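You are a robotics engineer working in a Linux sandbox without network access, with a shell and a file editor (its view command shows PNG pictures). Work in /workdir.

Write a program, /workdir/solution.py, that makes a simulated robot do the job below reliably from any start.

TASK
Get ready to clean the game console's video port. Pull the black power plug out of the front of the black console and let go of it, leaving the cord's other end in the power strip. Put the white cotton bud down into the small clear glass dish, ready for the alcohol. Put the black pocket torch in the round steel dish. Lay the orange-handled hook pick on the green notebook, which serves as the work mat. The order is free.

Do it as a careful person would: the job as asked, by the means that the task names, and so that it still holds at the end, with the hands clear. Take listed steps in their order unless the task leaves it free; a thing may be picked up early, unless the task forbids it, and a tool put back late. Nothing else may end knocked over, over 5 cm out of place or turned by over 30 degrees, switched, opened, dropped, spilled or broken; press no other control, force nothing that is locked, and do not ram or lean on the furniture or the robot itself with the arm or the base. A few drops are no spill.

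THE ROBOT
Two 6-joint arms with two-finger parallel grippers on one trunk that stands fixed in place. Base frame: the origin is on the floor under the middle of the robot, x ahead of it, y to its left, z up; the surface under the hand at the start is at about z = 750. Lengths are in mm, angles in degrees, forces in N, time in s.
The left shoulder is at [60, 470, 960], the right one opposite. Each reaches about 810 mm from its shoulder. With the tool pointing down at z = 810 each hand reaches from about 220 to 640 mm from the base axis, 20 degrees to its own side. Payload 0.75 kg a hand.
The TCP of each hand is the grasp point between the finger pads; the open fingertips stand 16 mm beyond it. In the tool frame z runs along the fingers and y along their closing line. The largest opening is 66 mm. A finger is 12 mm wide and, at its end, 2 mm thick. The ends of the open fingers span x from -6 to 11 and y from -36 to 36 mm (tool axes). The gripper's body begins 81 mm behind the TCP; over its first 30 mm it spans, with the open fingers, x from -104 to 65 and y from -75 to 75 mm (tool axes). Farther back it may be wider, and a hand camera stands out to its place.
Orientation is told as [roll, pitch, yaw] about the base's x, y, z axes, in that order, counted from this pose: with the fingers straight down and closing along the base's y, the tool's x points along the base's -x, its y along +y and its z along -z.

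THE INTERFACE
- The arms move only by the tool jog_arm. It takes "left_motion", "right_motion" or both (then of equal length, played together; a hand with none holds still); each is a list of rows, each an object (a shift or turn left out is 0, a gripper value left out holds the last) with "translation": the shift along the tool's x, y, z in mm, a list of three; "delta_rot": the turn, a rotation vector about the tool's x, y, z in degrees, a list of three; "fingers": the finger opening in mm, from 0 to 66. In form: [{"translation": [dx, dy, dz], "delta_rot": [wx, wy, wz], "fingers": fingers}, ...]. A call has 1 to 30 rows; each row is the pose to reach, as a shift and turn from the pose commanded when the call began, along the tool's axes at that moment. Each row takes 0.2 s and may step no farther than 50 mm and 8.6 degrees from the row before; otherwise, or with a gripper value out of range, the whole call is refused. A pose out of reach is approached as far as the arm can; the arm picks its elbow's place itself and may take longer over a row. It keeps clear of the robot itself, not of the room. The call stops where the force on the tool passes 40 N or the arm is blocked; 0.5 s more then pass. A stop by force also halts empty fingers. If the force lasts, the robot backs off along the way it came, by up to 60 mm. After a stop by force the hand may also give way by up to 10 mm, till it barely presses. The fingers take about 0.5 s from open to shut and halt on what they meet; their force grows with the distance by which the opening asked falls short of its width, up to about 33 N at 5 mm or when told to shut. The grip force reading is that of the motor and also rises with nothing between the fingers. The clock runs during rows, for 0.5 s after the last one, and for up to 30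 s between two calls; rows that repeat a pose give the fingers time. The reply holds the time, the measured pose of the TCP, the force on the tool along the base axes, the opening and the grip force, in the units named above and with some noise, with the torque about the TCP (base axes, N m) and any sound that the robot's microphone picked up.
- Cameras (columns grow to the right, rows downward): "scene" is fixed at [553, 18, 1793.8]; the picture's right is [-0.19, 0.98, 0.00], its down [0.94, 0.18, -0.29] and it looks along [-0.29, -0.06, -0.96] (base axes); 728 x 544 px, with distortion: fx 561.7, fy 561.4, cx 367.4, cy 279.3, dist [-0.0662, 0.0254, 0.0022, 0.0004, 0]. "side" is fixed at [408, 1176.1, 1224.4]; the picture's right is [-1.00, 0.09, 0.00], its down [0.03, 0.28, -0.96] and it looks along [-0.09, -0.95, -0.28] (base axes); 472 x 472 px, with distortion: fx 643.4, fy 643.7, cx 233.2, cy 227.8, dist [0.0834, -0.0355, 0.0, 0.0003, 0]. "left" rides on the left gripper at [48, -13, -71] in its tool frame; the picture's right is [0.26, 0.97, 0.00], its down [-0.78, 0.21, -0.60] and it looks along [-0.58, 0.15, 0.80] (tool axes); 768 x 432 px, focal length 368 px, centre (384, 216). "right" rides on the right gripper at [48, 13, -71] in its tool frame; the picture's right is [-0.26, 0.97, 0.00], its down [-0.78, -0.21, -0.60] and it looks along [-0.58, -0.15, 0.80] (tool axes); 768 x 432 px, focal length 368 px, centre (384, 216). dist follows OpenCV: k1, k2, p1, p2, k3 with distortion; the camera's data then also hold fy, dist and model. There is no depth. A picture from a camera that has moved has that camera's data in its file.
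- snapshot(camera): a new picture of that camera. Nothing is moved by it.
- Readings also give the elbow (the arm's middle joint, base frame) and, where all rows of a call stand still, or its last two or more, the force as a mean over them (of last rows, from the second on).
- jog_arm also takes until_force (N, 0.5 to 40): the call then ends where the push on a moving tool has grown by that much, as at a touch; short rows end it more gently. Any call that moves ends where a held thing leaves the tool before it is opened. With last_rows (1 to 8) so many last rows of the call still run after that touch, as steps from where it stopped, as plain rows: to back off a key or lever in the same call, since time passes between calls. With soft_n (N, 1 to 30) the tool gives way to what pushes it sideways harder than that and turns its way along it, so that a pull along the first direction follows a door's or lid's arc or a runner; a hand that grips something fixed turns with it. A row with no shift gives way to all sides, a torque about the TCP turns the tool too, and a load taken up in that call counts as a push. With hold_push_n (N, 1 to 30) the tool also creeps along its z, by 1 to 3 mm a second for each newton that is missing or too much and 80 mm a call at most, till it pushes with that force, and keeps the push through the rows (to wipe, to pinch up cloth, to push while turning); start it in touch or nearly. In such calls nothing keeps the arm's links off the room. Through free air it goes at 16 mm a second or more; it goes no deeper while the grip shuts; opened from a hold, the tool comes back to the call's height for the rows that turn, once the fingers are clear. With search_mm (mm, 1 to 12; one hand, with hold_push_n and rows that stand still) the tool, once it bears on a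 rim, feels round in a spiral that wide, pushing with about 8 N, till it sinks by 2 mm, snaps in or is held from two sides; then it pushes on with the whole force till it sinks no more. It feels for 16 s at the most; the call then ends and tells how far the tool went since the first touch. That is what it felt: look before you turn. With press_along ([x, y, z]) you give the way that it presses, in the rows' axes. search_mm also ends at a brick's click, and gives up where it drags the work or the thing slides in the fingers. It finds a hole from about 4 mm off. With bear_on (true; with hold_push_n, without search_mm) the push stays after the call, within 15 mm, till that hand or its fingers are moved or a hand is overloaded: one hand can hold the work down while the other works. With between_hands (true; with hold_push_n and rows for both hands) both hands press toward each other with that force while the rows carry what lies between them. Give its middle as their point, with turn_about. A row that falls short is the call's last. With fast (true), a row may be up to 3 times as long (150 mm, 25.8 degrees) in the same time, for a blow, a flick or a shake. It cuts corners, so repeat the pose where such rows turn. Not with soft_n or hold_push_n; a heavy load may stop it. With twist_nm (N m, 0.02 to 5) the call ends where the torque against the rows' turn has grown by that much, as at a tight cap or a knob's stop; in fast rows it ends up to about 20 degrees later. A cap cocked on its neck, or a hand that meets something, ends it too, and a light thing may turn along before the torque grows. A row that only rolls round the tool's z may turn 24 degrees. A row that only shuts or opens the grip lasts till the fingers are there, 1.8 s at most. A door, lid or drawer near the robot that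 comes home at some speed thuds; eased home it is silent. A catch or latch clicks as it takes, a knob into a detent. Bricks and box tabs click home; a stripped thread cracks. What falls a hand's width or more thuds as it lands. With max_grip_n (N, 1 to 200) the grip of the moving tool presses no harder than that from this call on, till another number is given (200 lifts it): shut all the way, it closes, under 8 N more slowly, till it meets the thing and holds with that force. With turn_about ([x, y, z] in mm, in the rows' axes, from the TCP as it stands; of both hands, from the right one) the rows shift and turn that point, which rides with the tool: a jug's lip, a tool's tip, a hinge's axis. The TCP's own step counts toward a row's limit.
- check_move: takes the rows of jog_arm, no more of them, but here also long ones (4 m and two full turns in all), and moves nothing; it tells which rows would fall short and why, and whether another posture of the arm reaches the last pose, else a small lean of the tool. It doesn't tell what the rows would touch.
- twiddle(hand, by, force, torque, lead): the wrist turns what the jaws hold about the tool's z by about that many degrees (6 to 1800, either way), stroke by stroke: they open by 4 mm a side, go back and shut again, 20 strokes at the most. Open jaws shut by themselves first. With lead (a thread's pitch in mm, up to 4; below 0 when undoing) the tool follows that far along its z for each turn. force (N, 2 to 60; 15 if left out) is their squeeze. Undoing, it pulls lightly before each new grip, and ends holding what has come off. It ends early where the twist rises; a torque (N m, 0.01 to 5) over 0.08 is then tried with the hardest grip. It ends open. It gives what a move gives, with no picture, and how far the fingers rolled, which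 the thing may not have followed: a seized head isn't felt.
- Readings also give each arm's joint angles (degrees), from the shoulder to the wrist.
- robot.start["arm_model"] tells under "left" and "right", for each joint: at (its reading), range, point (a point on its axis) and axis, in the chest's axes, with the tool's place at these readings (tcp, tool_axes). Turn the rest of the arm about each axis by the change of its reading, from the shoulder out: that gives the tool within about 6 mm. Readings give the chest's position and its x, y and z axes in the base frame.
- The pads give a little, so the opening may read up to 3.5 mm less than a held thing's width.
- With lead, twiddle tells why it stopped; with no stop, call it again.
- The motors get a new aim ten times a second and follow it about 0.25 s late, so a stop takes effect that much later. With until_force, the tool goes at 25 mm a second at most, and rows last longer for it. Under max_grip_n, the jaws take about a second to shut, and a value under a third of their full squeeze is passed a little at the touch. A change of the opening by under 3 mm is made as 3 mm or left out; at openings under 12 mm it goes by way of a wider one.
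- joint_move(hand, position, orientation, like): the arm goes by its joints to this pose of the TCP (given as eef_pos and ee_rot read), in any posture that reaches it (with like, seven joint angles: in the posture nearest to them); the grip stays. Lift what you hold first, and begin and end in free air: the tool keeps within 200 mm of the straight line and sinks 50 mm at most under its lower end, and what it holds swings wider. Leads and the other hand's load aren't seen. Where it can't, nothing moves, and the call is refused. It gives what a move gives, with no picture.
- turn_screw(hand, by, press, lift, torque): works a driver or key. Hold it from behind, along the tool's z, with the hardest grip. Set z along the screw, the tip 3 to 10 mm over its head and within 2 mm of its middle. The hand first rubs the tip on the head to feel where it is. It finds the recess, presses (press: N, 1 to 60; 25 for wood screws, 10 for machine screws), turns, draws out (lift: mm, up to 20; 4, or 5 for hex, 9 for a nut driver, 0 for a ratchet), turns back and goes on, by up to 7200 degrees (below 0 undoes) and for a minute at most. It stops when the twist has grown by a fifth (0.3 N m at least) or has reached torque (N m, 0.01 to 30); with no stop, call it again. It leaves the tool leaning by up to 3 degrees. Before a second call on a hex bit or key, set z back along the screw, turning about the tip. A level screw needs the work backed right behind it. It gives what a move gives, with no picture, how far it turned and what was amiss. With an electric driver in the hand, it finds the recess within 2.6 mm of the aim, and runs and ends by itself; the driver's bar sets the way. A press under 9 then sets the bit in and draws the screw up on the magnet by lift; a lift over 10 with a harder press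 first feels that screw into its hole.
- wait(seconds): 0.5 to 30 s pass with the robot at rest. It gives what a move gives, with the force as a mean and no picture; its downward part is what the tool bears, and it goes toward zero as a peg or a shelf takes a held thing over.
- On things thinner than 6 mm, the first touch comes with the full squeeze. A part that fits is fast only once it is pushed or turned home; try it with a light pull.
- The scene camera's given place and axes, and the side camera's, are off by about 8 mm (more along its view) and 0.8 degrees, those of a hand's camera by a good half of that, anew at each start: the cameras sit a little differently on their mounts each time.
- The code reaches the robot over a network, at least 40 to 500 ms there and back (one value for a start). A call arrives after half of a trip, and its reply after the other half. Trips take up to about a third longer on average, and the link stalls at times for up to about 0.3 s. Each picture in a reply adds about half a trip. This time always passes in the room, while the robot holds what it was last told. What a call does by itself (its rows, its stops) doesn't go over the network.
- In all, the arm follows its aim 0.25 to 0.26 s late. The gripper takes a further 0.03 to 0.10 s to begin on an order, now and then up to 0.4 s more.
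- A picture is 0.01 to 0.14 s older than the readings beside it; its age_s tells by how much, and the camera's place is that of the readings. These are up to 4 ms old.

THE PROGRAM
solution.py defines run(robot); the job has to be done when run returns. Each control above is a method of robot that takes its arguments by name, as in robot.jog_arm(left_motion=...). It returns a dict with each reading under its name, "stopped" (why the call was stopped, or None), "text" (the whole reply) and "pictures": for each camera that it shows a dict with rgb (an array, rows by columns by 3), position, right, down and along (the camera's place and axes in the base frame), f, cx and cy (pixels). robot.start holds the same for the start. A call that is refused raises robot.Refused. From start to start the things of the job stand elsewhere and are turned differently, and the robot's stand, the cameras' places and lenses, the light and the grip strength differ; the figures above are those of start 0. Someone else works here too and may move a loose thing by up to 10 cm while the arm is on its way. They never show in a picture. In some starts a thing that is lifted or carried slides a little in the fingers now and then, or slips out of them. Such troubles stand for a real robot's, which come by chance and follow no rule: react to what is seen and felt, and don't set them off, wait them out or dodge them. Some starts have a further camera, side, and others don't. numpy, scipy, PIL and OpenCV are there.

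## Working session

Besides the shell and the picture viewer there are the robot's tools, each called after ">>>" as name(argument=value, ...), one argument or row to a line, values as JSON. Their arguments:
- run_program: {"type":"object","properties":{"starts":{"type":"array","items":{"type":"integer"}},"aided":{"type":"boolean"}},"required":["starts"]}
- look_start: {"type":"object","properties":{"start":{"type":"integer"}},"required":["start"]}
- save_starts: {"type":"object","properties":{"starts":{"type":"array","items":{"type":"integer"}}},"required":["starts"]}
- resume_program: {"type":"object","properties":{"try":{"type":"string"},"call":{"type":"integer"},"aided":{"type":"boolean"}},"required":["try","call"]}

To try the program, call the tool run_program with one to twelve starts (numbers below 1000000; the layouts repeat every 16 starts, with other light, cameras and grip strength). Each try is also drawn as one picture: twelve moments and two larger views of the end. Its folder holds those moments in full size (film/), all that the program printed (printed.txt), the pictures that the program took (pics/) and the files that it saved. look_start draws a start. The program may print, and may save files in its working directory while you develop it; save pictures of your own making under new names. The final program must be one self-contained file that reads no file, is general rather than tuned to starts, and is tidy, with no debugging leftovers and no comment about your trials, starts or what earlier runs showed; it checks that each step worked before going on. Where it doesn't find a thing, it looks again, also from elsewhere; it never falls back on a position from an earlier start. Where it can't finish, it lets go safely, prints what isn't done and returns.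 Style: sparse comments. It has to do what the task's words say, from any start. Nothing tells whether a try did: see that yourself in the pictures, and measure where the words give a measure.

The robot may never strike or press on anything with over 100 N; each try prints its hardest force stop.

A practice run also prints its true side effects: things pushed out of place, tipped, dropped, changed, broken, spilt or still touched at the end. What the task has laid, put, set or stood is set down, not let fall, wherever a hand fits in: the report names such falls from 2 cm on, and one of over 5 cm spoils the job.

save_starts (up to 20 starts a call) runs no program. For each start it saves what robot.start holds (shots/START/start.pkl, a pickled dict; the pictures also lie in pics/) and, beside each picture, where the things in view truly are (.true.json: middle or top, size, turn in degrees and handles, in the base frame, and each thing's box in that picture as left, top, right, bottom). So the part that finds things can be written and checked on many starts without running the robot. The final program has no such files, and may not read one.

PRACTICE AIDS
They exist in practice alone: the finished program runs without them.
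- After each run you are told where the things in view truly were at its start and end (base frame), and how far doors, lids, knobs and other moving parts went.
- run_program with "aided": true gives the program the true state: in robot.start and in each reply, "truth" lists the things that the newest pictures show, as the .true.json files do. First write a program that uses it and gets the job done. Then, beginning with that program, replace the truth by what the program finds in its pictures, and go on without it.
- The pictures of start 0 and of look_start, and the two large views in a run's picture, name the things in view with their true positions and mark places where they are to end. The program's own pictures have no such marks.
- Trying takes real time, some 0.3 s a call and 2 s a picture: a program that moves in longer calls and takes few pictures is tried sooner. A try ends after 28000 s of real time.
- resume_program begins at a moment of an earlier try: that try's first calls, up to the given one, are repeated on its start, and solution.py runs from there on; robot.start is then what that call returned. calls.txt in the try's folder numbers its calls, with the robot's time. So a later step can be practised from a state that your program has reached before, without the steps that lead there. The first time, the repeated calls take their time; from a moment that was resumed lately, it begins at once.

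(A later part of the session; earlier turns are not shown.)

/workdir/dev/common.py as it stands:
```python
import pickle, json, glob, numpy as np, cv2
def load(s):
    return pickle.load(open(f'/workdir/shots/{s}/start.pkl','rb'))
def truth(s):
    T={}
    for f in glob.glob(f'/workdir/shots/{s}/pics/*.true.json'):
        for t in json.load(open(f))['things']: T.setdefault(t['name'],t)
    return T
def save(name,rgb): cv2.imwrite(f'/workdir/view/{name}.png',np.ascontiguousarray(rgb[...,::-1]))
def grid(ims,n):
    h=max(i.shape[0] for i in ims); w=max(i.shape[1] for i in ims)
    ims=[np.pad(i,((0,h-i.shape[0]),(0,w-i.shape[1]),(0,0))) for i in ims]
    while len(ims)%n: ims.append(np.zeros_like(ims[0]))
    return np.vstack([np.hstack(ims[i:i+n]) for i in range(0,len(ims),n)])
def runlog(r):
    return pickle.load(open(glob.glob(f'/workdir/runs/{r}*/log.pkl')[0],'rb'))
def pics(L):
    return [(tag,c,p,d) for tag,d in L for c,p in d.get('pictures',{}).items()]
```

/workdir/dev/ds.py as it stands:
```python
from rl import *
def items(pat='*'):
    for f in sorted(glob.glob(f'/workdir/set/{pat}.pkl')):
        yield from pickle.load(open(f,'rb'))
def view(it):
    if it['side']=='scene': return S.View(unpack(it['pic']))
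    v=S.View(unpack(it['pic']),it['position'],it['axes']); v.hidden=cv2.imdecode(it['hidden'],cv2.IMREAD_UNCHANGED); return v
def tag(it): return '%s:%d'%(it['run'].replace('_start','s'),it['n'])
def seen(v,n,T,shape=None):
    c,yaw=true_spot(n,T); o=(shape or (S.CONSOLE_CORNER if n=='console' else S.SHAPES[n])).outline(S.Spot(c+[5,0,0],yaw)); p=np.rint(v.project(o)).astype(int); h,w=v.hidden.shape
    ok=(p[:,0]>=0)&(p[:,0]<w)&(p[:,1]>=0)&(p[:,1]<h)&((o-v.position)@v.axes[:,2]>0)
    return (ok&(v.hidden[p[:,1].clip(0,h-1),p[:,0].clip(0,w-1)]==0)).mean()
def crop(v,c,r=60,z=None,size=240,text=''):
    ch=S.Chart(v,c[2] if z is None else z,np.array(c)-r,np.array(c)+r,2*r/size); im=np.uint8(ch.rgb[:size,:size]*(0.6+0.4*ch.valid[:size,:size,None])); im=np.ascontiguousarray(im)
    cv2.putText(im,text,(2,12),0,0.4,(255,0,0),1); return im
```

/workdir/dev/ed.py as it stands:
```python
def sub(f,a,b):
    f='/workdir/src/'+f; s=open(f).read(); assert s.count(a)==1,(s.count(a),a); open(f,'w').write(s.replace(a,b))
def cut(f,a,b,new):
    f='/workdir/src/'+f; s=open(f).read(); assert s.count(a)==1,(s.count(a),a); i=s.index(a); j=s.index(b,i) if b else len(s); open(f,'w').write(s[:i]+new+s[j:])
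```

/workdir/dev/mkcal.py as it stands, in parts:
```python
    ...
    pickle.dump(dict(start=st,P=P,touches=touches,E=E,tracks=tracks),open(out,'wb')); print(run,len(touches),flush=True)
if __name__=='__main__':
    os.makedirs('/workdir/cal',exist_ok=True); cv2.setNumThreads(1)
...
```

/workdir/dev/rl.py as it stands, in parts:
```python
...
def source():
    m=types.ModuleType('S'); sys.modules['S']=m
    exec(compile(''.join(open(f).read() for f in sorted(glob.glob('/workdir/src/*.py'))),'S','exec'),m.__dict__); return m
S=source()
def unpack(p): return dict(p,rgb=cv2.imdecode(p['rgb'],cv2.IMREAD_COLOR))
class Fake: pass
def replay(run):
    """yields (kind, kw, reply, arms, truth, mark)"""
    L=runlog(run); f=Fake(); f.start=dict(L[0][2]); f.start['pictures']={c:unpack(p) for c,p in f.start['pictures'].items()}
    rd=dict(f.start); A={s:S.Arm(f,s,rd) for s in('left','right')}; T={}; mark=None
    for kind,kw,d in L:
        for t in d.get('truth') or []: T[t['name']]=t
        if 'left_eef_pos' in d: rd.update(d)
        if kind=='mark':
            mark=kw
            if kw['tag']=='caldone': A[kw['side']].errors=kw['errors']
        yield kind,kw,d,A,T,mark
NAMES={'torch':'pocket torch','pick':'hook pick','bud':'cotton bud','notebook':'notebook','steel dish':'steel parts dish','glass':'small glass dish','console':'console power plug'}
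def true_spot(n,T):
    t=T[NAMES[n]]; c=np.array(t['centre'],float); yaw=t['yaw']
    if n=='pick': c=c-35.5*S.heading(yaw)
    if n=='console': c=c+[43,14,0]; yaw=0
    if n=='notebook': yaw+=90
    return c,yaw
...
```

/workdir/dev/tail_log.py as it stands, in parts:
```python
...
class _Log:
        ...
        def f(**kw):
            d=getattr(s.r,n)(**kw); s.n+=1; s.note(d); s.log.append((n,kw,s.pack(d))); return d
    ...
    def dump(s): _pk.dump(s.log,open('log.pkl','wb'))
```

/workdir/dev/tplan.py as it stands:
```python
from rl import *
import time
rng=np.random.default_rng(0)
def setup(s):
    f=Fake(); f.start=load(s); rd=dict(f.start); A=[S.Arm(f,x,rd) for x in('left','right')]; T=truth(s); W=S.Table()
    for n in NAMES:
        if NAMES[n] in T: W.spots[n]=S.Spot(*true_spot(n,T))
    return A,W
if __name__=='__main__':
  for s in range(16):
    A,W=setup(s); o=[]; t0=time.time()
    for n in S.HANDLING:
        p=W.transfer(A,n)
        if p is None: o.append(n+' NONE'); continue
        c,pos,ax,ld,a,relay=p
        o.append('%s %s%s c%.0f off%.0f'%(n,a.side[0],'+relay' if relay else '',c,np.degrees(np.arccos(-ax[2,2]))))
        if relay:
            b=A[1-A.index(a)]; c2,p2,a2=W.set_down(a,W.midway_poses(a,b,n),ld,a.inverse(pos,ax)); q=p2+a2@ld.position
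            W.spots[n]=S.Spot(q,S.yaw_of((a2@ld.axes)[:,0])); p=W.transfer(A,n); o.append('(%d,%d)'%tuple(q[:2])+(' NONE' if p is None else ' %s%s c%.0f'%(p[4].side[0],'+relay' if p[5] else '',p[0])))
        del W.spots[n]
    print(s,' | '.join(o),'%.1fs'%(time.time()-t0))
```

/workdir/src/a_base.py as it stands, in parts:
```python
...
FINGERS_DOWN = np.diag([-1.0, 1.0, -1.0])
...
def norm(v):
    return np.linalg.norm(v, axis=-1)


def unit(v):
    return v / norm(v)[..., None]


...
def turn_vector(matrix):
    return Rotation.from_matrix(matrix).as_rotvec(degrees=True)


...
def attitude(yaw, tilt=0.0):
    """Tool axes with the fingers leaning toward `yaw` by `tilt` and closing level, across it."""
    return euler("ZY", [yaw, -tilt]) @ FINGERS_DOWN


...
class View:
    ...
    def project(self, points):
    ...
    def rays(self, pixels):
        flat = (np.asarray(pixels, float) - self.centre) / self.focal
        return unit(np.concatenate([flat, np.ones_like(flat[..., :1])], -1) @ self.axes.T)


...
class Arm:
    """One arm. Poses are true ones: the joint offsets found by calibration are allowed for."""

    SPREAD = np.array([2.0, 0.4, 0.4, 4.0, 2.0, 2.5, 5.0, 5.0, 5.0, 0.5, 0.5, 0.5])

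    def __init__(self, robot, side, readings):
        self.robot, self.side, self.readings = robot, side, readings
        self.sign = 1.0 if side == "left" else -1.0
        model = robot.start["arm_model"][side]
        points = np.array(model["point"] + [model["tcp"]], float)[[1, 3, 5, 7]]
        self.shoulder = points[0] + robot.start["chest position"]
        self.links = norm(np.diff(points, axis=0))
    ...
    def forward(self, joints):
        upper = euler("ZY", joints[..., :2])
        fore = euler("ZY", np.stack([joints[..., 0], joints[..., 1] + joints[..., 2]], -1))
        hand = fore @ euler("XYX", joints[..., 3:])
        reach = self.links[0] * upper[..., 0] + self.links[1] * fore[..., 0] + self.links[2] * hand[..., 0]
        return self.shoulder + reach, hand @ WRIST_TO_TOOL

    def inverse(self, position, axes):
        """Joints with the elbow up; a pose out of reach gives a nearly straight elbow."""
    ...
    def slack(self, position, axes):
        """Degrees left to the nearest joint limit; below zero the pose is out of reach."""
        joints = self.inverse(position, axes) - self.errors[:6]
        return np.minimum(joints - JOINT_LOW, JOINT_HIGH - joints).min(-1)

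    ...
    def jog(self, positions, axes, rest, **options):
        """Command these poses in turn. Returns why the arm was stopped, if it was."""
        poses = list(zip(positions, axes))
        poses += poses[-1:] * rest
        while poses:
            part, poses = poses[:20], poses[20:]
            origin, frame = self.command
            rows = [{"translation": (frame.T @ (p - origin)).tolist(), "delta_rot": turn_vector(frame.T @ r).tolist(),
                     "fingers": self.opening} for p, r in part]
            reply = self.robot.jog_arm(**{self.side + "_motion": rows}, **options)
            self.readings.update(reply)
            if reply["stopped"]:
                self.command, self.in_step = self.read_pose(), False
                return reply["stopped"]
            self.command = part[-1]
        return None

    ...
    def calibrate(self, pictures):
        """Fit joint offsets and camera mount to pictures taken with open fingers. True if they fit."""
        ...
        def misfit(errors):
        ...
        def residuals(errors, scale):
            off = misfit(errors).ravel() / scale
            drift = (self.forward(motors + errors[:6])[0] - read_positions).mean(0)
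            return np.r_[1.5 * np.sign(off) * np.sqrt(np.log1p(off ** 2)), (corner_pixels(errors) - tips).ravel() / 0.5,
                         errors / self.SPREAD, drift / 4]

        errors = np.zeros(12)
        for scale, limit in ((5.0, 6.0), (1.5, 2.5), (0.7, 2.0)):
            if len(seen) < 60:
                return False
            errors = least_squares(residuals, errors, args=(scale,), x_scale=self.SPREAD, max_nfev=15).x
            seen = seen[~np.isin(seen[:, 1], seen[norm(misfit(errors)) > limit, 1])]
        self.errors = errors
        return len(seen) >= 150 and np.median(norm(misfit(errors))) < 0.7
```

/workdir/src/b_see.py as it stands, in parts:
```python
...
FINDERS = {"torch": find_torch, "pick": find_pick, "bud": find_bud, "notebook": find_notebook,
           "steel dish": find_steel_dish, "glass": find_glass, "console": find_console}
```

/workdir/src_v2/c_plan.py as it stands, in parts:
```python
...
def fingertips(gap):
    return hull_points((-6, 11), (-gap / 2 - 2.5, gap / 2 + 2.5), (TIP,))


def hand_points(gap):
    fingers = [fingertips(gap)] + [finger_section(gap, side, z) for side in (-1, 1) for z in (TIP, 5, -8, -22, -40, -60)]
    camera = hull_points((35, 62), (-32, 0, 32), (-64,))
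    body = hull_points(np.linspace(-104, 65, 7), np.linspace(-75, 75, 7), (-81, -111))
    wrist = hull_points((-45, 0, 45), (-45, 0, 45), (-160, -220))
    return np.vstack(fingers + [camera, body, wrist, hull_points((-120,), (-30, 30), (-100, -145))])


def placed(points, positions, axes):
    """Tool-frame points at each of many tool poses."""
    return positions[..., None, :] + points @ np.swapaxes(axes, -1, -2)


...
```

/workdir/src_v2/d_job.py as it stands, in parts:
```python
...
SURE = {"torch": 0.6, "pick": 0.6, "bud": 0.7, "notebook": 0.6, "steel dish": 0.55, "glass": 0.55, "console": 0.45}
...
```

```bash
cd /workdir/dev; cat > tcal.py <<'E'
from rl import *
from multiprocessing import Pool
SRC=''.join(open(f).read() for f in sorted(glob.glob('/workdir/src/*.py')))
def variant(subs):
    s=SRC
    for a,b in subs: assert a in s,a; s=s.replace(a,b)
    s=s.replace("        self.errors = errors\n","        self.errors = errors; self.dbg=(np.median(norm(misfit(errors))),len(seen),(self.forward(motors + errors[:6])[0] - read_positions).mean(0))\n")
    m=types.ModuleType('S'); exec(compile(s,'S','exec'),m.__dict__); return m
V={'now':[],
 'drift1':[('drift / 4]','drift / [1,1,.5]]')],
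 'sh0':[('[2.0, 0.4, 0.4,','[2.0, 0.05, 0.05,')],
 'sh0d':[('[2.0, 0.4, 0.4,','[2.0, 0.05, 0.05,'),('drift / 4]','drift / [1,1,.5]]')],
}
def low(a,j,e,gap):
    p,R=a.forward(j+e[:6]); return (p+S.fingertips(gap*0.8)@R.T)[:,2].min()-750
def work(f):
    D=pickle.load(open(f,'rb')); fk=Fake(); fk.start=dict(D['start']); fk.start['pictures']={c:unpack(p) for c,p in fk.start['pictures'].items()}
    out=[]
    for s in('left','right'):
        tt=[t for t in D['touches'] if t[0]==s]; row={}
        for k,subs in V.items():
            M=variant(subs); M.feature_tracks=lambda v:D['tracks'][s]
            a=M.Arm(fk,s,dict(fk.start)); a.calibrate([unpack(p) for p in D['P'][s]])
            row[k]=(a.errors,a.dbg,[low(a,t[2],a.errors,t[3]) for t in tt])
        row['read']=(None,None,[low(a,t[2],np.zeros(12),t[3]) for t in tt])
        out.append((f.split('/')[-1][:-4],s,row))
    return out
if __name__=='__main__':
    cv2.setNumThreads(1)
    with Pool(2) as p: R=sum(p.map(work,sorted(glob.glob('/workdir/cal/*.pkl')),1),[])
    pickle.dump(R,open('/tmp/cal.pkl','wb'))
    for run,s,row in R:
        print(run[:3]+run[9:],s[0],' | '.join('%s %s %s'%(k,'' if v[1] is None else 'r%.2f dz%.1f'%(v[1][0],v[1][2][2]),np.round(v[2][:3],1)) for k,v in row.items()))
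    for k in list(V)+['read']:
        z=np.array([np.median(r[2][k][2]) for r in R if len(r[2][k][2])]); print(k,'mean %.2f sd %.2f min %.1f max %.1f'%(z.mean(),z.std(),z.min(),z.max()))
E
time OMP_NUM_THREADS=1 python3 tcal.py
```

```text
0070 l now r0.26 dz-4.5 [-4.3] | drift1 r0.25 dz-0.7 [1.1] | sh0 r0.27 dz-0.6 [0.6] | sh0d r0.27 dz-0.4 [1.] | read  [0.5]
0070 r now r0.28 dz1.7 [1.4 1.5] | drift1 r0.28 dz0.4 [0.1 0. ] | sh0 r0.29 dz0.4 [0.3 0.2] | sh0d r0.29 dz0.3 [0.1 0.1] | read  [-0.4 -0.2]
00817 l now r0.28 dz4.7 [3.  2.3] | drift1 r0.32 dz1.3 [-2.1 -1.9] | sh0 r0.33 dz1.5 [-1.2 -1.2] | sh0d r0.33 dz1.0 [-2.  -1.9] | read  [-1.7 -2.8]
00817 r now r0.29 dz-1.9 [-2.5] | drift1 r0.30 dz-0.4 [-0.8] | sh0 r0.31 dz-0.3 [-0.5] | sh0d r0.31 dz-0.2 [-0.3] | read  [-0.5]
00818 l now r0.30 dz-3.3 [-5.4] | drift1 r0.30 dz-0.6 [-1.7] | sh0 r0.31 dz0.0 [-0.6] | sh0d r0.32 dz0.0 [-0.5] | read  [-0.8]
00818 r now r0.21 dz-1.8 [-3.2 -3.2 -4.4] | drift1 r0.22 dz-0.3 [-1.5 -1.6 -2.4] | sh0 r0.25 dz-0.3 [-0.7 -0.9 -1.4] | sh0d r0.25 dz-0.2 [-0.5 -0.8 -1.2] | read  [-0.5 -0.7 -0.9]
00819 l now r0.34 dz-4.8 [] | drift1 r0.36 dz-1.5 [] | sh0 r0.36 dz-0.6 [] | sh0d r0.37 dz-0.4 [] | read  []
00819 r now r0.32 dz-3.6 [-4.6 -4.2 -5.2] | drift1 r0.33 dz-0.5 [-1.3 -1.4 -1.3] | sh0 r0.33 dz-0.4 [-1.  -1.2 -0.9] | sh0d r0.33 dz-0.2 [-0.8 -1.1 -0.7] | read  [-0.7 -1.9 -0.8]
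00821 l now r0.22 dz3.9 [] | drift1 r0.23 dz0.5 [] | sh0 r0.24 dz0.4 [] | sh0d r0.24 dz0.3 [] | read  []
00821 r now r0.31 dz-3.6 [0.3 0.8 4. ] | drift1 r0.32 dz-0.6 [3.5 4.2 7.6] | sh0 r0.32 dz-0.5 [3.7 4.4 7.8] | sh0d r0.33 dz-0.3 [4.  4.7 8.1] | read  [4.  5.8 9.3]
00918 l now r0.29 dz-0.1 [-1.2] | drift1 r0.29 dz0.2 [-0.7] | sh0 r0.30 dz0.7 [0.4] | sh0d r0.30 dz0.5 [0.2] | read  [-0.5]
00918 r now r0.25 dz-0.9 [-2.2 -1.8 -3. ] | drift1 r0.25 dz-0.2 [-1.3 -1.  -2. ] | sh0 r0.28 dz-0.1 [-0.6 -0.3 -0.9] | sh0d r0.28 dz-0.0 [-0.5 -0.3 -0.9] | read  [-0.4 -0.3 -0.8]
00919 l now r0.32 dz-1.6 [-0.3] | drift1 r0.32 dz-0.5 [1.1] | sh0 r0.33 dz0.1 [2.2] | sh0d r0.33 dz0.1 [2.2] | read  [2.2]
00919 r now r0.30 dz-2.5 [-3.5 -3.2 -3.9] | drift1 r0.30 dz-0.4 [-1.2 -1.2 -1.3] | sh0 r0.32 dz-0.2 [-0.7 -0.9 -0.8] | sh0d r0.32 dz-0.1 [-0.6 -0.8 -0.7] | read  [-0.7 -0.9 -0.7]
00920 l now r0.32 dz-6.1 [-6.5] | drift1 r0.34 dz-0.9 [-0.6] | sh0 r0.34 dz-0.7 [-0.4] | sh0d r0.34 dz-0.4 [-0.1] | read  [0.4]
00920 r now r0.26 dz2.3 [3.1 4.3] | drift1 r0.26 dz0.5 [1.2 2. ] | sh0 r0.28 dz0.9 [1.  1.7] | sh0d r0.29 dz0.6 [0.6 1.2] | read  [0.4 1.3]
00921 l now r0.21 dz5.0 [4.5] | drift1 r0.24 dz0.6 [-1.8] | sh0 r0.25 dz0.6 [-2.3] | sh0d r0.25 dz0.3 [-2.6] | read  [-4.2]
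00921 r now r0.32 dz-7.2 [-7.5 -7.7 -7.8] | drift1 r0.35 dz-1.4 [-1.1 -0.3 -0.1] | sh0 r0.35 dz-1.0 [-0.8  0.1  0.3] | sh0d r0.35 dz-0.6 [-0.4  0.6  0.8] | read  [-0.1  1.3  1.6]
00922 l now r0.31 dz0.8 [] | drift1 r0.32 dz0.1 [] | sh0 r0.32 dz0.7 [] | sh0d r0.32 dz0.4 [] | read  []
00922 r now r0.23 dz-6.2 [-6.6 -7.9 -9.1] | drift1 r0.26 dz-1.1 [-2.  -2.8 -3. ] | sh0 r0.28 dz-0.9 [-1.4 -2.2 -2.1] | sh0d r0.28 dz-0.5 [-1.  -1.8 -1.7] | read  [-0.6 -0.7 -0.8]
00923 l now r0.26 dz-0.7 [] | drift1 r0.26 dz-0.3 [] | sh0 r0.27 dz0.2 [] | sh0d r0.28 dz0.1 [] | read  []
00923 r now r0.26 dz3.8 [3.1 2.2 3.2] | drift1 r0.27 dz0.8 [ 0.2 -0.6  0.7] | sh0 r0.27 dz1.7 [1.  0.1 1.3] | sh0d r0.27 dz1.1 [ 0.4 -0.4  0.8] | read  [0.5 1.8 0.5]
01021 l now r0.24 dz4.3 [] | drift1 r0.25 dz0.5 [] | sh0 r0.26 dz0.5 [] | sh0d r0.25 dz0.3 [] | read  []
01021 r now r0.29 dz-6.7 [-6.5 -6.3 -6.3] | drift1 r0.31 dz-1.1 [0.4 0.5 0.5] | sh0 r0.31 dz-0.8 [0.3 0.5 0.5] | sh0d r0.31 dz-0.5 [0.8 0.9 0.9] | read  [1.3 1.5 1.5]
01024 l now r0.31 dz1.7 [] | drift1 r0.32 dz0.6 [] | sh0 r0.32 dz1.0 [] | sh0d r0.33 dz0.7 [] | read  []
01024 r now r0.30 dz-3.9 [-7.3 -5.9 -6. ] | drift1 r0.32 dz-0.5 [-3.  -2.  -2.1] | sh0 r0.30 dz-0.2 [-2.2 -1.3 -1.4] | sh0d r0.31 dz-0.1 [-2.2 -1.3 -1.4] | read  [-2.3 -1.3 -1.3]
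01124 l now r0.26 dz1.3 [2.8] | drift1 r0.27 dz0.4 [1.5] | sh0 r0.26 dz0.8 [1.9] | sh0d r0.27 dz0.5 [1.6] | read  [1.9]
01124 r now r0.27 dz-3.3 [-4.2 -6.1] | drift1 r0.27 dz-0.5 [-1.5 -2.5] | sh0 r0.27 dz-0.1 [-1.1 -2. ] | sh0d r0.28 dz-0.1 [-1.1 -2. ] | read  [-1.3 -2.2]
01125 l now r0.30 dz-1.3 [-2.3 -2.6] | drift1 r0.30 dz-0.0 [-1.2 -1.4] | sh0 r0.30 dz0.0 [-0.5 -0.6] | sh0d r0.30 dz-0.0 [-0.6 -0.6] | read  [-0.8 -0.6]
01125 r now r0.30 dz-0.3 [-1.] | drift1 r0.30 dz-0.0 [-0.6] | sh0 r0.30 dz0.7 [0.3] | sh0d r0.31 dz0.5 [0.1] | read  [-0.3]
01126 l now r0.28 dz1.3 [-0.] | drift1 r0.29 dz0.2 [-1.4] | sh0 r0.29 dz0.1 [-1.8] | sh0d r0.30 dz0.0 [-1.8] | read  [-2.2]
01126 r now r0.30 dz1.0 [0.9 0.3 1.7] | drift1 r0.30 dz0.2 [-0.3 -1.1  0.6] | sh0 r0.29 dz0.5 [-0.1 -0.9  0.8] | sh0d r0.29 dz0.3 [-0.3 -1.1  0.6] | read  [-0.7  2.5  0.4]
01127 l now r0.32 dz0.1 [0.] | drift1 r0.32 dz0.0 [-0.] | sh0 r0.33 dz-0.6 [-1.2] | sh0d r0.33 dz-0.4 [-1.] | read  [-1.]
01127 r now r0.27 dz-0.0 [-0.3 -1.4 -0.2] | drift1 r0.27 dz-0.0 [-0.4 -1.5 -0.3] | sh0 r0.28 dz0.7 [ 0.1 -0.9  0.3] | sh0d r0.28 dz0.4 [-0.2 -1.2 -0.1] | read  [-0.1  1.   0.1]
01128 l now r0.30 dz-2.3 [-3.6] | drift1 r0.30 dz-0.7 [-1.4] | sh0 r0.29 dz-0.4 [-0.7] | sh0d r0.29 dz-0.2 [-0.5] | read  [2.3]
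01128 r now r0.27 dz-0.9 [-1.1  3.5 -1.5] | drift1 r0.26 dz-0.1 [-0.3  4.6 -0.4] | sh0 r0.28 dz-0.1 [0.  5.  0.1] | sh0d r0.28 dz-0.0 [0.1 5.1 0.1] | read  [-0.1  5.2  0.1]
01129 l now r0.22 dz-0.4 [-1.3] | drift1 r0.24 dz0.1 [-0.5] | sh0 r0.24 dz0.2 [-0.3] | sh0d r0.24 dz0.1 [-0.3] | read  [-1.]
01129 r now r0.36 dz-12.9 [] | drift1 r0.41 dz-1.8 [] | sh0 r0.41 dz-1.3 [] | sh0d r0.42 dz-0.8 [] | read  []
01130 l now r0.27 dz-6.4 [-6.1 -7. ] | drift1 r0.28 dz-1.0 [-0.2 -0.5] | sh0 r0.29 dz-0.9 [-0.  -0.4] | sh0d r0.28 dz-0.5 [0.4 0.1] | read  [0.6 0.5]
01130 r now r0.34 dz3.2 [2.7] | drift1 r0.35 dz0.5 [-0.] | sh0 r0.35 dz0.4 [-0.5] | sh0d r0.35 dz0.2 [-0.6] | read  [-1.]
01131 l now r0.24 dz1.3 [-1.5 -0.6] | drift1 r0.24 dz0.2 [-3. -2.] | sh0 r0.26 dz0.5 [-1.8 -0.9] | sh0d r0.27 dz0.3 [-2.1 -1.2] | read  [-3.6 -1.1]
01131 r now r0.38 dz-2.8 [-4.1] | drift1 r0.38 dz-0.4 [-1.3] | sh0 r0.41 dz-0.3 [-0.6] | sh0d r0.41 dz-0.2 [-0.4] | read  [-0.4]
now mean -1.89 sd 3.37 min -7.9 max 4.5
drift1 mean -0.61 sd 1.28 min -2.8 max 3.5
sh0 mean -0.23 sd 1.21 min -2.3 max 3.7
sh0d mean -0.22 sd 1.22 min -2.6 max 4.0
read mean -0.22 sd 1.50 min -4.2 max 4.0
real	0m33.044s
user	1m1.132s
sys	0m0.935s
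```

```bash
cd /workdir/dev; cat > txy.py <<'E'
from ds import *
from multiprocessing import Pool
H={'torch':10,'pick':8.5,'bud':2.5,'glass':34.5,'console':56,'steel dish':41}
def work(f):
    out=[]
    for it in pickle.load(open(f,'rb')):
        n=it['name']
        if it['side']=='scene' or n not in H or NAMES[n] not in it['T'] or (it['run']=='011_start29' and it['n']>400): continue
        c,yaw=true_spot(n,it['T'])
        if n in S.HANDLING and c[2]>762: continue
        v=view(it); sp=[s for s in S.FINDERS[n](v,c-110,c+110,it['table']) if s.whole and s.score>S.SURE[n] and np.linalg.norm((s.position-c)[:2])<22]
        if sp: out.append((it['run'],it['side'],n,dict(it['pic'],rgb=None),v.project(sp[0].position),c,it['n']))
    return out
if __name__=='__main__':
    cv2.setNumThreads(1)
    with Pool(2) as p: R=sum(p.map(work,sorted(glob.glob('/workdir/set/*.pkl')),1),[])
    pickle.dump(R,open('/tmp/xy.pkl','wb'))
E
cat > txy2.py <<'E'
from ds import *
from txy import H
R=pickle.load(open('/tmp/xy.pkl','rb')); C={(r,s):row for r,s,row in pickle.load(open('/tmp/cal.pkl','rb'))}
arms={}
for k in next(iter(C.values())):
    if k=='read': continue
    G={}
    for run,side,n,pic,px,c,num in R:
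        if (run,side) not in C: continue
        if (run,side) not in arms:
            D=pickle.load(open(f'/workdir/cal/{run}.pkl','rb')); fk=Fake(); fk.start=dict(D['start']); fk.start['pictures']={c:unpack(p) for c,p in fk.start['pictures'].items()}
            arms[run,side]=S.Arm(fk,side,dict(fk.start))
        a=arms[run,side]; a.errors=C[run,side][k][0]; v=a.view(dict(pic,rgb=np.zeros((2,2,3),np.uint8))); ray=v.rays(px); p=v.position+ray*(750+H[n]-v.position[2])/ray[2]
        G.setdefault((run,side),[]).append((n,tuple(np.round(c[:2]/5)),(p-c)[:2],c))
    same=[];rad=[]
    for key,L in G.items():
        by={}
        for n,at,d,c in L: by.setdefault((n,at),[]).append(d)
        for (n,at),ds in by.items():
            if len(ds)>1: same.append(np.sqrt(np.var(ds,0,ddof=1).sum()))
        sh=arms[key].shoulder
        rad+= [np.median([d@S.unit((c-sh)[:2]) for n,at,d,c in L if n!='console'])]
    print(k,'scatter of one thing over views: median %.2f p90 %.2f max %.2f'%tuple(np.percentile(same,[50,90,100])),len(same),'| radial gauge mean %.2f sd %.2f'%(np.nanmean(rad),np.nanstd(rad)))
E
time OMP_NUM_THREADS=1 python3 txy.py; python3 txy2.py 2>&1 | tail; python3 - <<'E'
from common import *
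import os
print({truth(s)['notebook']['centre'][2] for s in os.listdir('/workdir/shots')}, {tuple(np.round(load(s)['chest position'])) for s in os.listdir('/workdir/shots')})
E
```

```text
now scatter of one thing over views: median 1.30 p90 3.49 max 6.10 122 | radial gauge mean 1.85 sd 3.79
drift1 scatter of one thing over views: median 1.23 p90 3.40 max 5.92 122 | radial gauge mean 2.39 sd 4.06
sh0 scatter of one thing over views: median 1.24 p90 3.33 max 6.45 122 | radial gauge mean 2.55 sd 4.14
sh0d scatter of one thing over views: median 1.24 p90 3.26 max 6.58 122 | radial gauge mean 2.51 sd 4.13
{756.0} {(np.float64(-0.0), np.float64(-0.0), np.float64(960.0))}
real	1m11.463s
user	2m11.247s
sys	0m1.662s
```

```bash
cd /workdir/dev; python3 - <<'E'
from ed import *
sub('a_base.py','[2.0, 0.4, 0.4,','[2.0, 0.05, 0.05,')
sub('a_base.py','drift / 4]','drift / [2, 2, 1]]')
E
python3 - <<'E'
import sys; sys.path.insert(0,'/workdir/dev')
from tplan import *
A,W=setup(15); a=A[1]; print(a.links,a.shoulder)
m=load(15)['arm_model']['right']; print(m['range'])
for plug in ((657,-98),(667,-88),(657,-148),(607,-98)):
  print(plug)
  for t in range(30,81,5):
    ax=S.attitude(0,t); p=np.r_[plug,779]-9*ax[:,2]
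    pts=S.placed(S.hand_points(42),p,ax); p2=p+[-36,0,-16]
    print(' tilt',t,a.inverse(p,ax),'slack %.1f up60 %.1f'%(a.slack(p,ax),a.slack(p+[0,0,60],ax)),'pre %.1f'%a.slack(p-30*ax[:,2]+[0,0,35],ax),'end %.1f'%a.slack(p2,ax),'low %.0f'%(pts[:,2].min()-750),'body low %.0f'%(pts[52:,2].min()-750))
E
grep -n "unplug\|console" /workdir/runs/011_start31/trace.txt | head -8 | cut -c1-200
```

```text
[305.9 300.  199.7] [  59.9 -470.   960. ]
[[-175.0, 175.0], [-104.0, 70.0], [0.0, 0.0], [2.0, 178.0], [-175.0, 175.0], [-105.0, 126.0], [-175.0, 175.0]]
(657, -98)
 tilt 30 [ 37.1  -4.    8.1 -19.8  62.6  42.6] slack -10.0 up60 -7.9 pre -7.9 end -2.3 low 17 body low 61
 tilt 35 [ 37.9  -3.1   8.1 -24.4  58.5  45.9] slack -10.9 up60 -7.9 pre 2.2 end 0.8 low 17 body low 53
 tilt 40 [ 38.8  -9.1  22.5 -32.6  48.3  54.7] slack -4.9 up60 0.5 pre 6.2 end 2.6 low 17 body low 45
 tilt 45 [ 39.6 -11.9  30.6 -42.3  42.   64.4] slack -2.1 up60 3.9 pre 8.5 end 3.5 low 16 body low 37
 tilt 50 [ 40.4 -13.2  36.2 -53.7  38.   75.7] slack -0.8 up60 5.7 pre 9.8 end 3.8 low 16 body low 28
 tilt 55 [ 41.1 -13.7  40.2 -66.2  36.1  87.9] slack -0.3 up60 6.7 pre 10.2 end 3.6 low 16 body low 20
 tilt 60 [ 41.8 -13.5  43.1 -78.6  36.1 100.1] slack -0.5 up60 6.9 pre 9.9 end 2.8 low 12 body low 12
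 tilt 65 [ 42.4 -12.7  45.  -90.   37.6 111.1] slack -1.3 up60 6.5 pre 9.0 end 1.6 low 4 body low 4
 tilt 70 [ 42.9 -11.4  46.  -99.7  40.4 120.2] slack -2.6 up60 5.5 pre 7.6 end -0.1 low -4 body low -4
 tilt 75 [  43.2   -9.6   46.1 -107.6   44.   127.4] slack -4.4 up60 4.2 pre 2.2 end -2.1 low -12 body low -12
 tilt 80 [  43.5   -7.4   45.3 -114.    47.9  132.9] slack -6.6 up60 -1.3 pre -4.2 end -6.6 low -19 body low -19
(667, -88)
 tilt 30 [ 37.2  -4.    8.1 -19.9  62.7  42.8] slack -10.0 up60 -7.9 pre -7.9 end -10.3 low 17 body low 61
 tilt 35 [ 38.1  -3.1   8.1 -24.5  58.6  46.1] slack -10.9 up60 -7.9 pre -7.9 end -4.3 low 17 body low 53
 tilt 40 [ 38.9  -2.    8.1 -29.7  54.7  50. ] slack -12.0 up60 -7.9 pre 0.7 end -1.5 low 17 body low 45
 tilt 45 [ 39.7  -5.7  18.  -38.2  47.   58.6] slack -8.3 up60 -2.4 pre 4.3 end -0.0 low 16 body low 37
 tilt 50 [ 40.5  -8.5  26.3 -48.9  41.3  69.5] slack -5.5 up60 1.0 pre 6.1 end 0.6 low 16 body low 28
 tilt 55 [ 41.2  -9.6  31.6 -60.9  38.2  81.3] slack -4.4 up60 2.6 pre 6.9 end 0.6 low 16 body low 20
 tilt 60 [ 41.9  -9.8  35.2 -73.2  37.1  93.3] slack -4.2 up60 3.2 pre 6.9 end 0.0 low 12 body low 12
 tilt 65 [ 42.4  -9.3  37.5 -84.8  37.9 104.5] slack -4.7 up60 3.1 pre 6.2 end -1.1 low 4 body low 4
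 tilt 70 [ 42.9  -8.1  38.7 -95.   40.  114.1] slack -5.9 up60 2.4 pre 4.9 end -2.6 low -4 body low -4
 tilt 75 [  43.3   -6.4   38.9 -103.5   42.9  121.9] slack -7.6 up60 1.1 pre 3.2 end -4.6 low -12 body low -12
 tilt 80 [  43.6   -4.2   38.1 -110.5   46.4  127.8] slack -9.8 up60 -0.6 pre -1.8 end -6.9 low -19 body low -19
(657, -148)
 tilt 30 [ 33.2 -13.6  27.4 -20.3  52.1  42.3] slack -0.4 up60 4.1 pre 8.9 end 6.8 low 17 body low 61
 tilt 35 [ 34.  -16.9  36.2 -27.5  44.   49.5] slack 2.9 up60 8.2 pre 12.3 end 8.5 low 17 body low 53
 tilt 40 [ 34.8 -19.   42.7 -36.9  37.7  58.8] slack 5.0 up60 10.8 pre 14.5 end 9.5 low 17 body low 45
 tilt 45 [ 35.6 -20.2  47.8 -48.8  33.2  70.6] slack 6.2 up60 12.5 pre 15.9 end 10.0 low 16 body low 37
 tilt 50 [ 36.4 -20.7  51.8 -63.   30.7  84.7] slack 6.7 up60 13.4 pre 16.5 end 9.9 low 16 body low 28
 tilt 55 [ 37.1 -20.6  54.9 -77.9  30.3  99.5] slack 6.6 up60 13.7 pre 16.5 end 9.3 low 16 body low 20
 tilt 60 [ 37.7 -20.   57.2 -91.7  32.  113.2] slack 6.0 up60 13.5 pre 15.9 end 8.3 low 12 body low 12
 tilt 65 [  38.3  -19.    58.8 -103.1   35.2  124.4] slack 5.0 up60 12.8 pre 8.5 end 0.7 low 4 body low 4
 tilt 70 [  38.8  -17.4   59.6 -112.    39.4  133. ] slack -2.0 up60 3.6 pre -0.7 end -6.1 low -4 body low -4
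 tilt 75 [  39.2  -15.5   59.7 -118.8   44.1  139.4] slack -8.8 up60 -4.6 pre -7.7 end -11.4 low -12 body low -12
 tilt 80 [  39.4  -13.3   59.1 -124.1   49.1  144.1] slack -14.1 up60 -11.1 pre -13.1 end -15.5 low -19 body low -19
(607, -98)
 tilt 30 [ 40.  -17.2  34.7 -24.4  51.2  51.9] slack 3.2 up60 8.1 pre 11.7 end 8.5 low 17 body low 61
 tilt 35 [ 41.  -19.5  41.5 -32.2  45.   59.5] slack 5.5 up60 11.0 pre 14.3 end 9.8 low 17 body low 53
 tilt 40 [ 42.  -21.   46.8 -41.8  40.2  68.9] slack 7.0 up60 12.9 pre 16.0 end 10.5 low 17 body low 45
 tilt 45 [ 43.  -21.7  51.  -52.9  37.1  79.9] slack 7.7 up60 14.1 pre 16.9 end 10.7 low 16 body low 37
 tilt 50 [ 43.9 -21.9  54.4 -65.1  35.8  92. ] slack 7.9 up60 14.7 pre 17.3 end 10.4 low 16 body low 28
 tilt 55 [ 44.7 -21.6  57.  -77.3  36.2 103.9] slack 7.6 up60 14.7 pre 17.0 end 9.6 low 16 body low 20
 tilt 60 [ 45.4 -20.8  58.9 -88.3  38.1 114.7] slack 6.8 up60 14.3 pre 16.2 end 8.5 low 12 body low 12
 tilt 65 [ 46.1 -19.5  60.1 -97.6  41.2 123.8] slack 5.5 up60 13.4 pre 14.7 end 6.9 low 4 body low 4
 tilt 70 [  46.7  -17.9   60.6 -105.3   45.1  131.1] slack 3.9 up60 9.5 pre 6.7 end 2.2 low -4 body low -4
 tilt 75 [  47.1  -15.9   60.5 -111.4   49.5  136.7] slack -1.4 up60 2.3 pre 0.3 end -2.8 low -12 body low -12
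 tilt 80 [  47.4  -13.6   59.8 -116.4   54.1  141. ] slack -6.4 up60 -3.7 pre -4.8 end -6.8 low -19 body low -19
5:  81.4 c42 look(right,console,Spot(692,-86|0 s0.88),None,..) -> view 
6:  81.4 c42 detect(right,view,console,[691.9, -86.0, 806.0]) -> Spot(701,-85|-0 s0.98) 
42: 192.4 c104 > unplug()
43: 192.4 c104 unplug() TROUBLE the plug is out of reach
45: 192.4 c104 > unplug()
46: 192.4 c104 unplug() TROUBLE the plug is out of reach
48: 192.4 c104 > unplug()
49: 192.4 c104 unplug() TROUBLE the plug is out of reach
```

```bash
cd /workdir; grep -n -B8 -A8 "STOPPED" runs/011_start30/trace.txt | cut -c1-220 | head -50; cd dev; python3 - <<'E'
from rl import *
import re
tr=open('/workdir/runs/011_start30/trace.txt').read()
c=int(re.search(r'c(\d+) STOPPED',tr)[1]); n=0
for kind,kw,d,A,T,mark in replay('011_start30'):
    n+=kind not in('mark','start')
    if kind=='jog_arm' and c-12<=n<=c+3:
        a=A['right']; p,R=a.pose; print(n,len(kw['right_motion']),np.round(kw['right_motion'][-1]['translation'],1),'f%.1f'%kw['right_motion'][-1]['fingers'],p,S.turn_vector(S.FINGERS_DOWN.T@R),'F',d['right_wrist_force'],d['right_finger_gap'],d['right_gripper_force'],d['stopped'] and d['text'][:300], T['pocket torch']['centre'],T['steel parts dish']['centre'])
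E
```

```text
26- 166.1 c82 fingers(right,0) -> None pos [433.5, -216.6, 768.2] gap 15.6 F33
27- 168.5 c83 holds(right) -> True 
28- 168.5 c83 take(torch) -> right 
29- 168.5 c83 > deliver(right)
30- 171.9 c86 in_place(right,view,steel dish) -> True 
31- 171.9 c86 holds(right) -> True 
32- 188.0 c99 touch(right,[286.0, -324.2, 781.6],R(y-90 t-0)) -> -0.5 pos [286.7, -325.6, 781.1] gap 15.6 F33
33- 188.0 c99 > release(right,40)
34: 188.8 c100 STOPPED right stopped in row 1 (right hand): the force on the tool passed its limit at 52 N (the readings are from after the stop); the commanded pose is now the measured one pos [284.3, -325.2, 781.2] gap
35- 188.8 c100 fingers(right,20.6) -> None pos [284.3, -325.2, 781.2] gap 20.1 F0
36- 189.8 c101 fingers(right,30.3) -> None pos [283.9, -325.2, 781.3] gap 29.9 F0
37- 190.8 c102 fingers(right,40.0) -> None pos [283.7, -325.2, 781.7] gap 39.6 F0
38- 199.9 c106 look(right,steel dish,Spot(286,-331|0 s0.91),None,..) -> view 
39- 199.9 c106 detect(right,view,steel dish,[286.0, -331.0, 791.0]) -> Spot(287,-331|0 s0.92) 
40- 202.5 c108 look(right,torch,Spot(287,-332|-90 s0.00),None,..) -> view 
41- 202.5 c108 detect(right,view,torch,[286.8, -332.4, 750.0]) -> Spot(287,-327|269 s0.97) 
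42- 202.5 c108 is_home(torch) -> True 
43- 202.5 c108 > unplug()
44- 206.7 c110 look(right,console,Spot(654,-83|0 s0.98),None,..) -> view 
45- 206.7 c110 detect(right,view,console,[654.0, -83.0, 806.0]) -> Spot(652,-83|0 s0.97) 
46- 218.7 c116 fingers(right,0) -> None pos [604.3, -97.9, 788.1] gap 20.9 F34
47- 218.7 c116 > pull(right,[1.0, 0.0, 0.0])
48: 220.0 c117 STOPPED right stopped in row 4 (right hand): the force on the tool passed its limit at 40 N (the readings are from after the stop); the commanded pose is now the measured one pos [597.7, -98.0, 788.4] gap 
49- 221.3 c118 fingers(right,0) -> None pos [598.1, -97.9, 788.4] gap 20.7 F33
50- 228.1 c124 touch(right,[567.8, -97.5, 771.5],R(y0 t35)) -> -0.2 pos [564.8, -99.5, 771.3] gap 20.7 F33
51- 228.1 c124 > release(right,42)
52- 229.3 c125 fingers(right,25.7) -> None pos [564.6, -99.1, 771.4] gap 25.7 F0
53- 230.5 c126 fingers(right,33.9) -> None pos [564.6, -100.3, 771.4] gap 32.8 F0
54- 231.6 c127 fingers(right,42.0) -> None pos [564.9, -101.1, 771.6] gap 41.0 F0
55- 233.8 c128 unplug() -> False 
56- 233.8 c128 > unplug()
88 5 [-0.5 -1.2 11.4] f0.0 [ 285.6 -323.8  813.8] [-0.1  0.2 89.7] F [2.3, 2.5, 6.4] 15.6 33.6 None [285.0, -328.0, 809.0] [285.0, -336.0, 771.0]
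89 4 [ 0.8 -0.2  8.3] f0.0 [ 285.9 -324.   805.5] [ 0.1  0.2 89.7] F [2.0, 3.1, 6.9] 15.6 33.3 None [285.0, -328.0, 800.0] [285.0, -336.0, 771.0]
90 4 [-0.1 -0.1  8. ] f0.0 [ 285.6 -323.8  797.2] [ 0.2 -0.3 90.3] F [3.6, 0.7, 7.0] 15.6 33.0 None [285.0, -328.0, 792.0] [285.0, -336.0, 771.0]
91 4 [-0.5  0.3  6.8] f0.0 [ 285.6 -323.4  790.5] [-0.1  0.1 89.7] F [4.4, 4.0, 5.3] 15.6 32.8 None [285.0, -327.0, 785.0] [285.0, -336.0, 771.0]
92 2 [ 0. -0.  2.] f0.0 [ 286.  -323.3  788.8] [-0.1  0.1 89.8] F [3.5, 3.2, 6.9] 15.6 32.8 None [285.0, -327.0, 784.0] [285.0, -336.0, 771.0]
93 2 [ 0. -0.  2.] f0.0 [ 286.1 -323.7  787. ] [-0.1  0.1 89.8] F [3.1, 3.4, 6.6] 15.6 32.4 None [285.0, -328.0, 782.0] [285.0, -336.0, 771.0]
94 2 [ 0. -0.  2.] f0.0 [ 286.  -324.3  784.6] [-0.2  0.  89.8] F [3.7, 2.4, 7.9] 15.6 32.9 None [285.0, -328.0, 780.0] [285.0, -336.0, 771.0]
95 2 [ 0. -0.  2.] f0.0 [ 285.8 -324.9  782.9] [ 0.   0.1 89.8] F [1.0, -1.2, 8.2] 15.6 33.2 None [285.0, -329.0, 778.0] [285.0, -336.0, 771.0]
96 2 [ 0. -0.  2.] f0.0 [ 286.5 -325.4  781.4] [-0.1 -0.  89.9] F [4.2, -1.2, 10.8] 15.6 33.7 None [285.0, -329.0, 776.0] [285.0, -336.0, 771.0]
97 2 [ 0. -0.  2.] f0.0 [ 286.6 -325.5  781.2] [-0.1 -0.1 89.9] F [0.3, -1.6, 22.7] 15.6 32.2 None [285.0, -329.0, 776.0] [285.0, -336.0, 771.0]
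98 2 [ 0. -0.  2.] f0.0 [ 286.7 -325.5  781.1] [-0.1 -0.1 89.9] F [-3.1, -4.1, 32.5] 15.6 32.6 None [285.0, -329.0, 776.0] [285.0, -336.0, 771.0]
99 1 [-0.   0.  -2.5] f0.0 [ 286.7 -325.6  781.1] [-0.2 -0.2 89.9] F [-2.2, -2.7, 23.9] 15.6 32.8 None [285.0, -329.0, 776.0] [285.0, -336.0, 771.0]
100 2 [0. 0. 0.] f20.6 [ 284.3 -325.2  781.2] [ 0.   0.2 89.9] F [-1.7, -0.1, 6.0] 20.1 0.0 time_s: 188.8
left_eef_pos: [321.5, 540.3, 1023.8]
left_ee_rot: [0.7, 0.5, -1.2]
left_wrist_force: [-2.8, -2.0, -1.6]
left_mean force: [3.71, 0.02, -0.26]
left_ft_torque: [0.14, -0.16, -0.02]
left_finger_gap: 66.0
left_gripper_force: 0.0
left_joint angles: [-14.4, -15.9, 0.0, 113.8, -0.8, 82.5, -15. [284.0, -330.0, 774.0] [285.0, -336.0, 771.0]
101 2 [0. 0. 0.] f30.3 [ 283.9 -325.2  781.3] [ 0.2  0.1 89.9] F [0.0, -0.9, 3.4] 29.9 0.0 None [284.0, -330.0, 774.0] [285.0, -336.0, 771.0]
102 2 [0. 0. 0.] f40.0 [ 283.7 -325.2  781.7] [ 0.2  0.2 89.9] F [-1.8, 0.8, 3.5] 39.6 0.2 None [284.0, -330.0, 774.0] [285.0, -336.0, 771.0]
103 8 [  2.4   9.4 -66. ] f40.0 [ 287.7 -324.3  839.2] [-0.5  0.2 89.8] F [-3.0, -0.4, -12.3] 40.0 0.2 None [284.0, -330.0, 774.0] [285.0, -336.0, 771.0]
```

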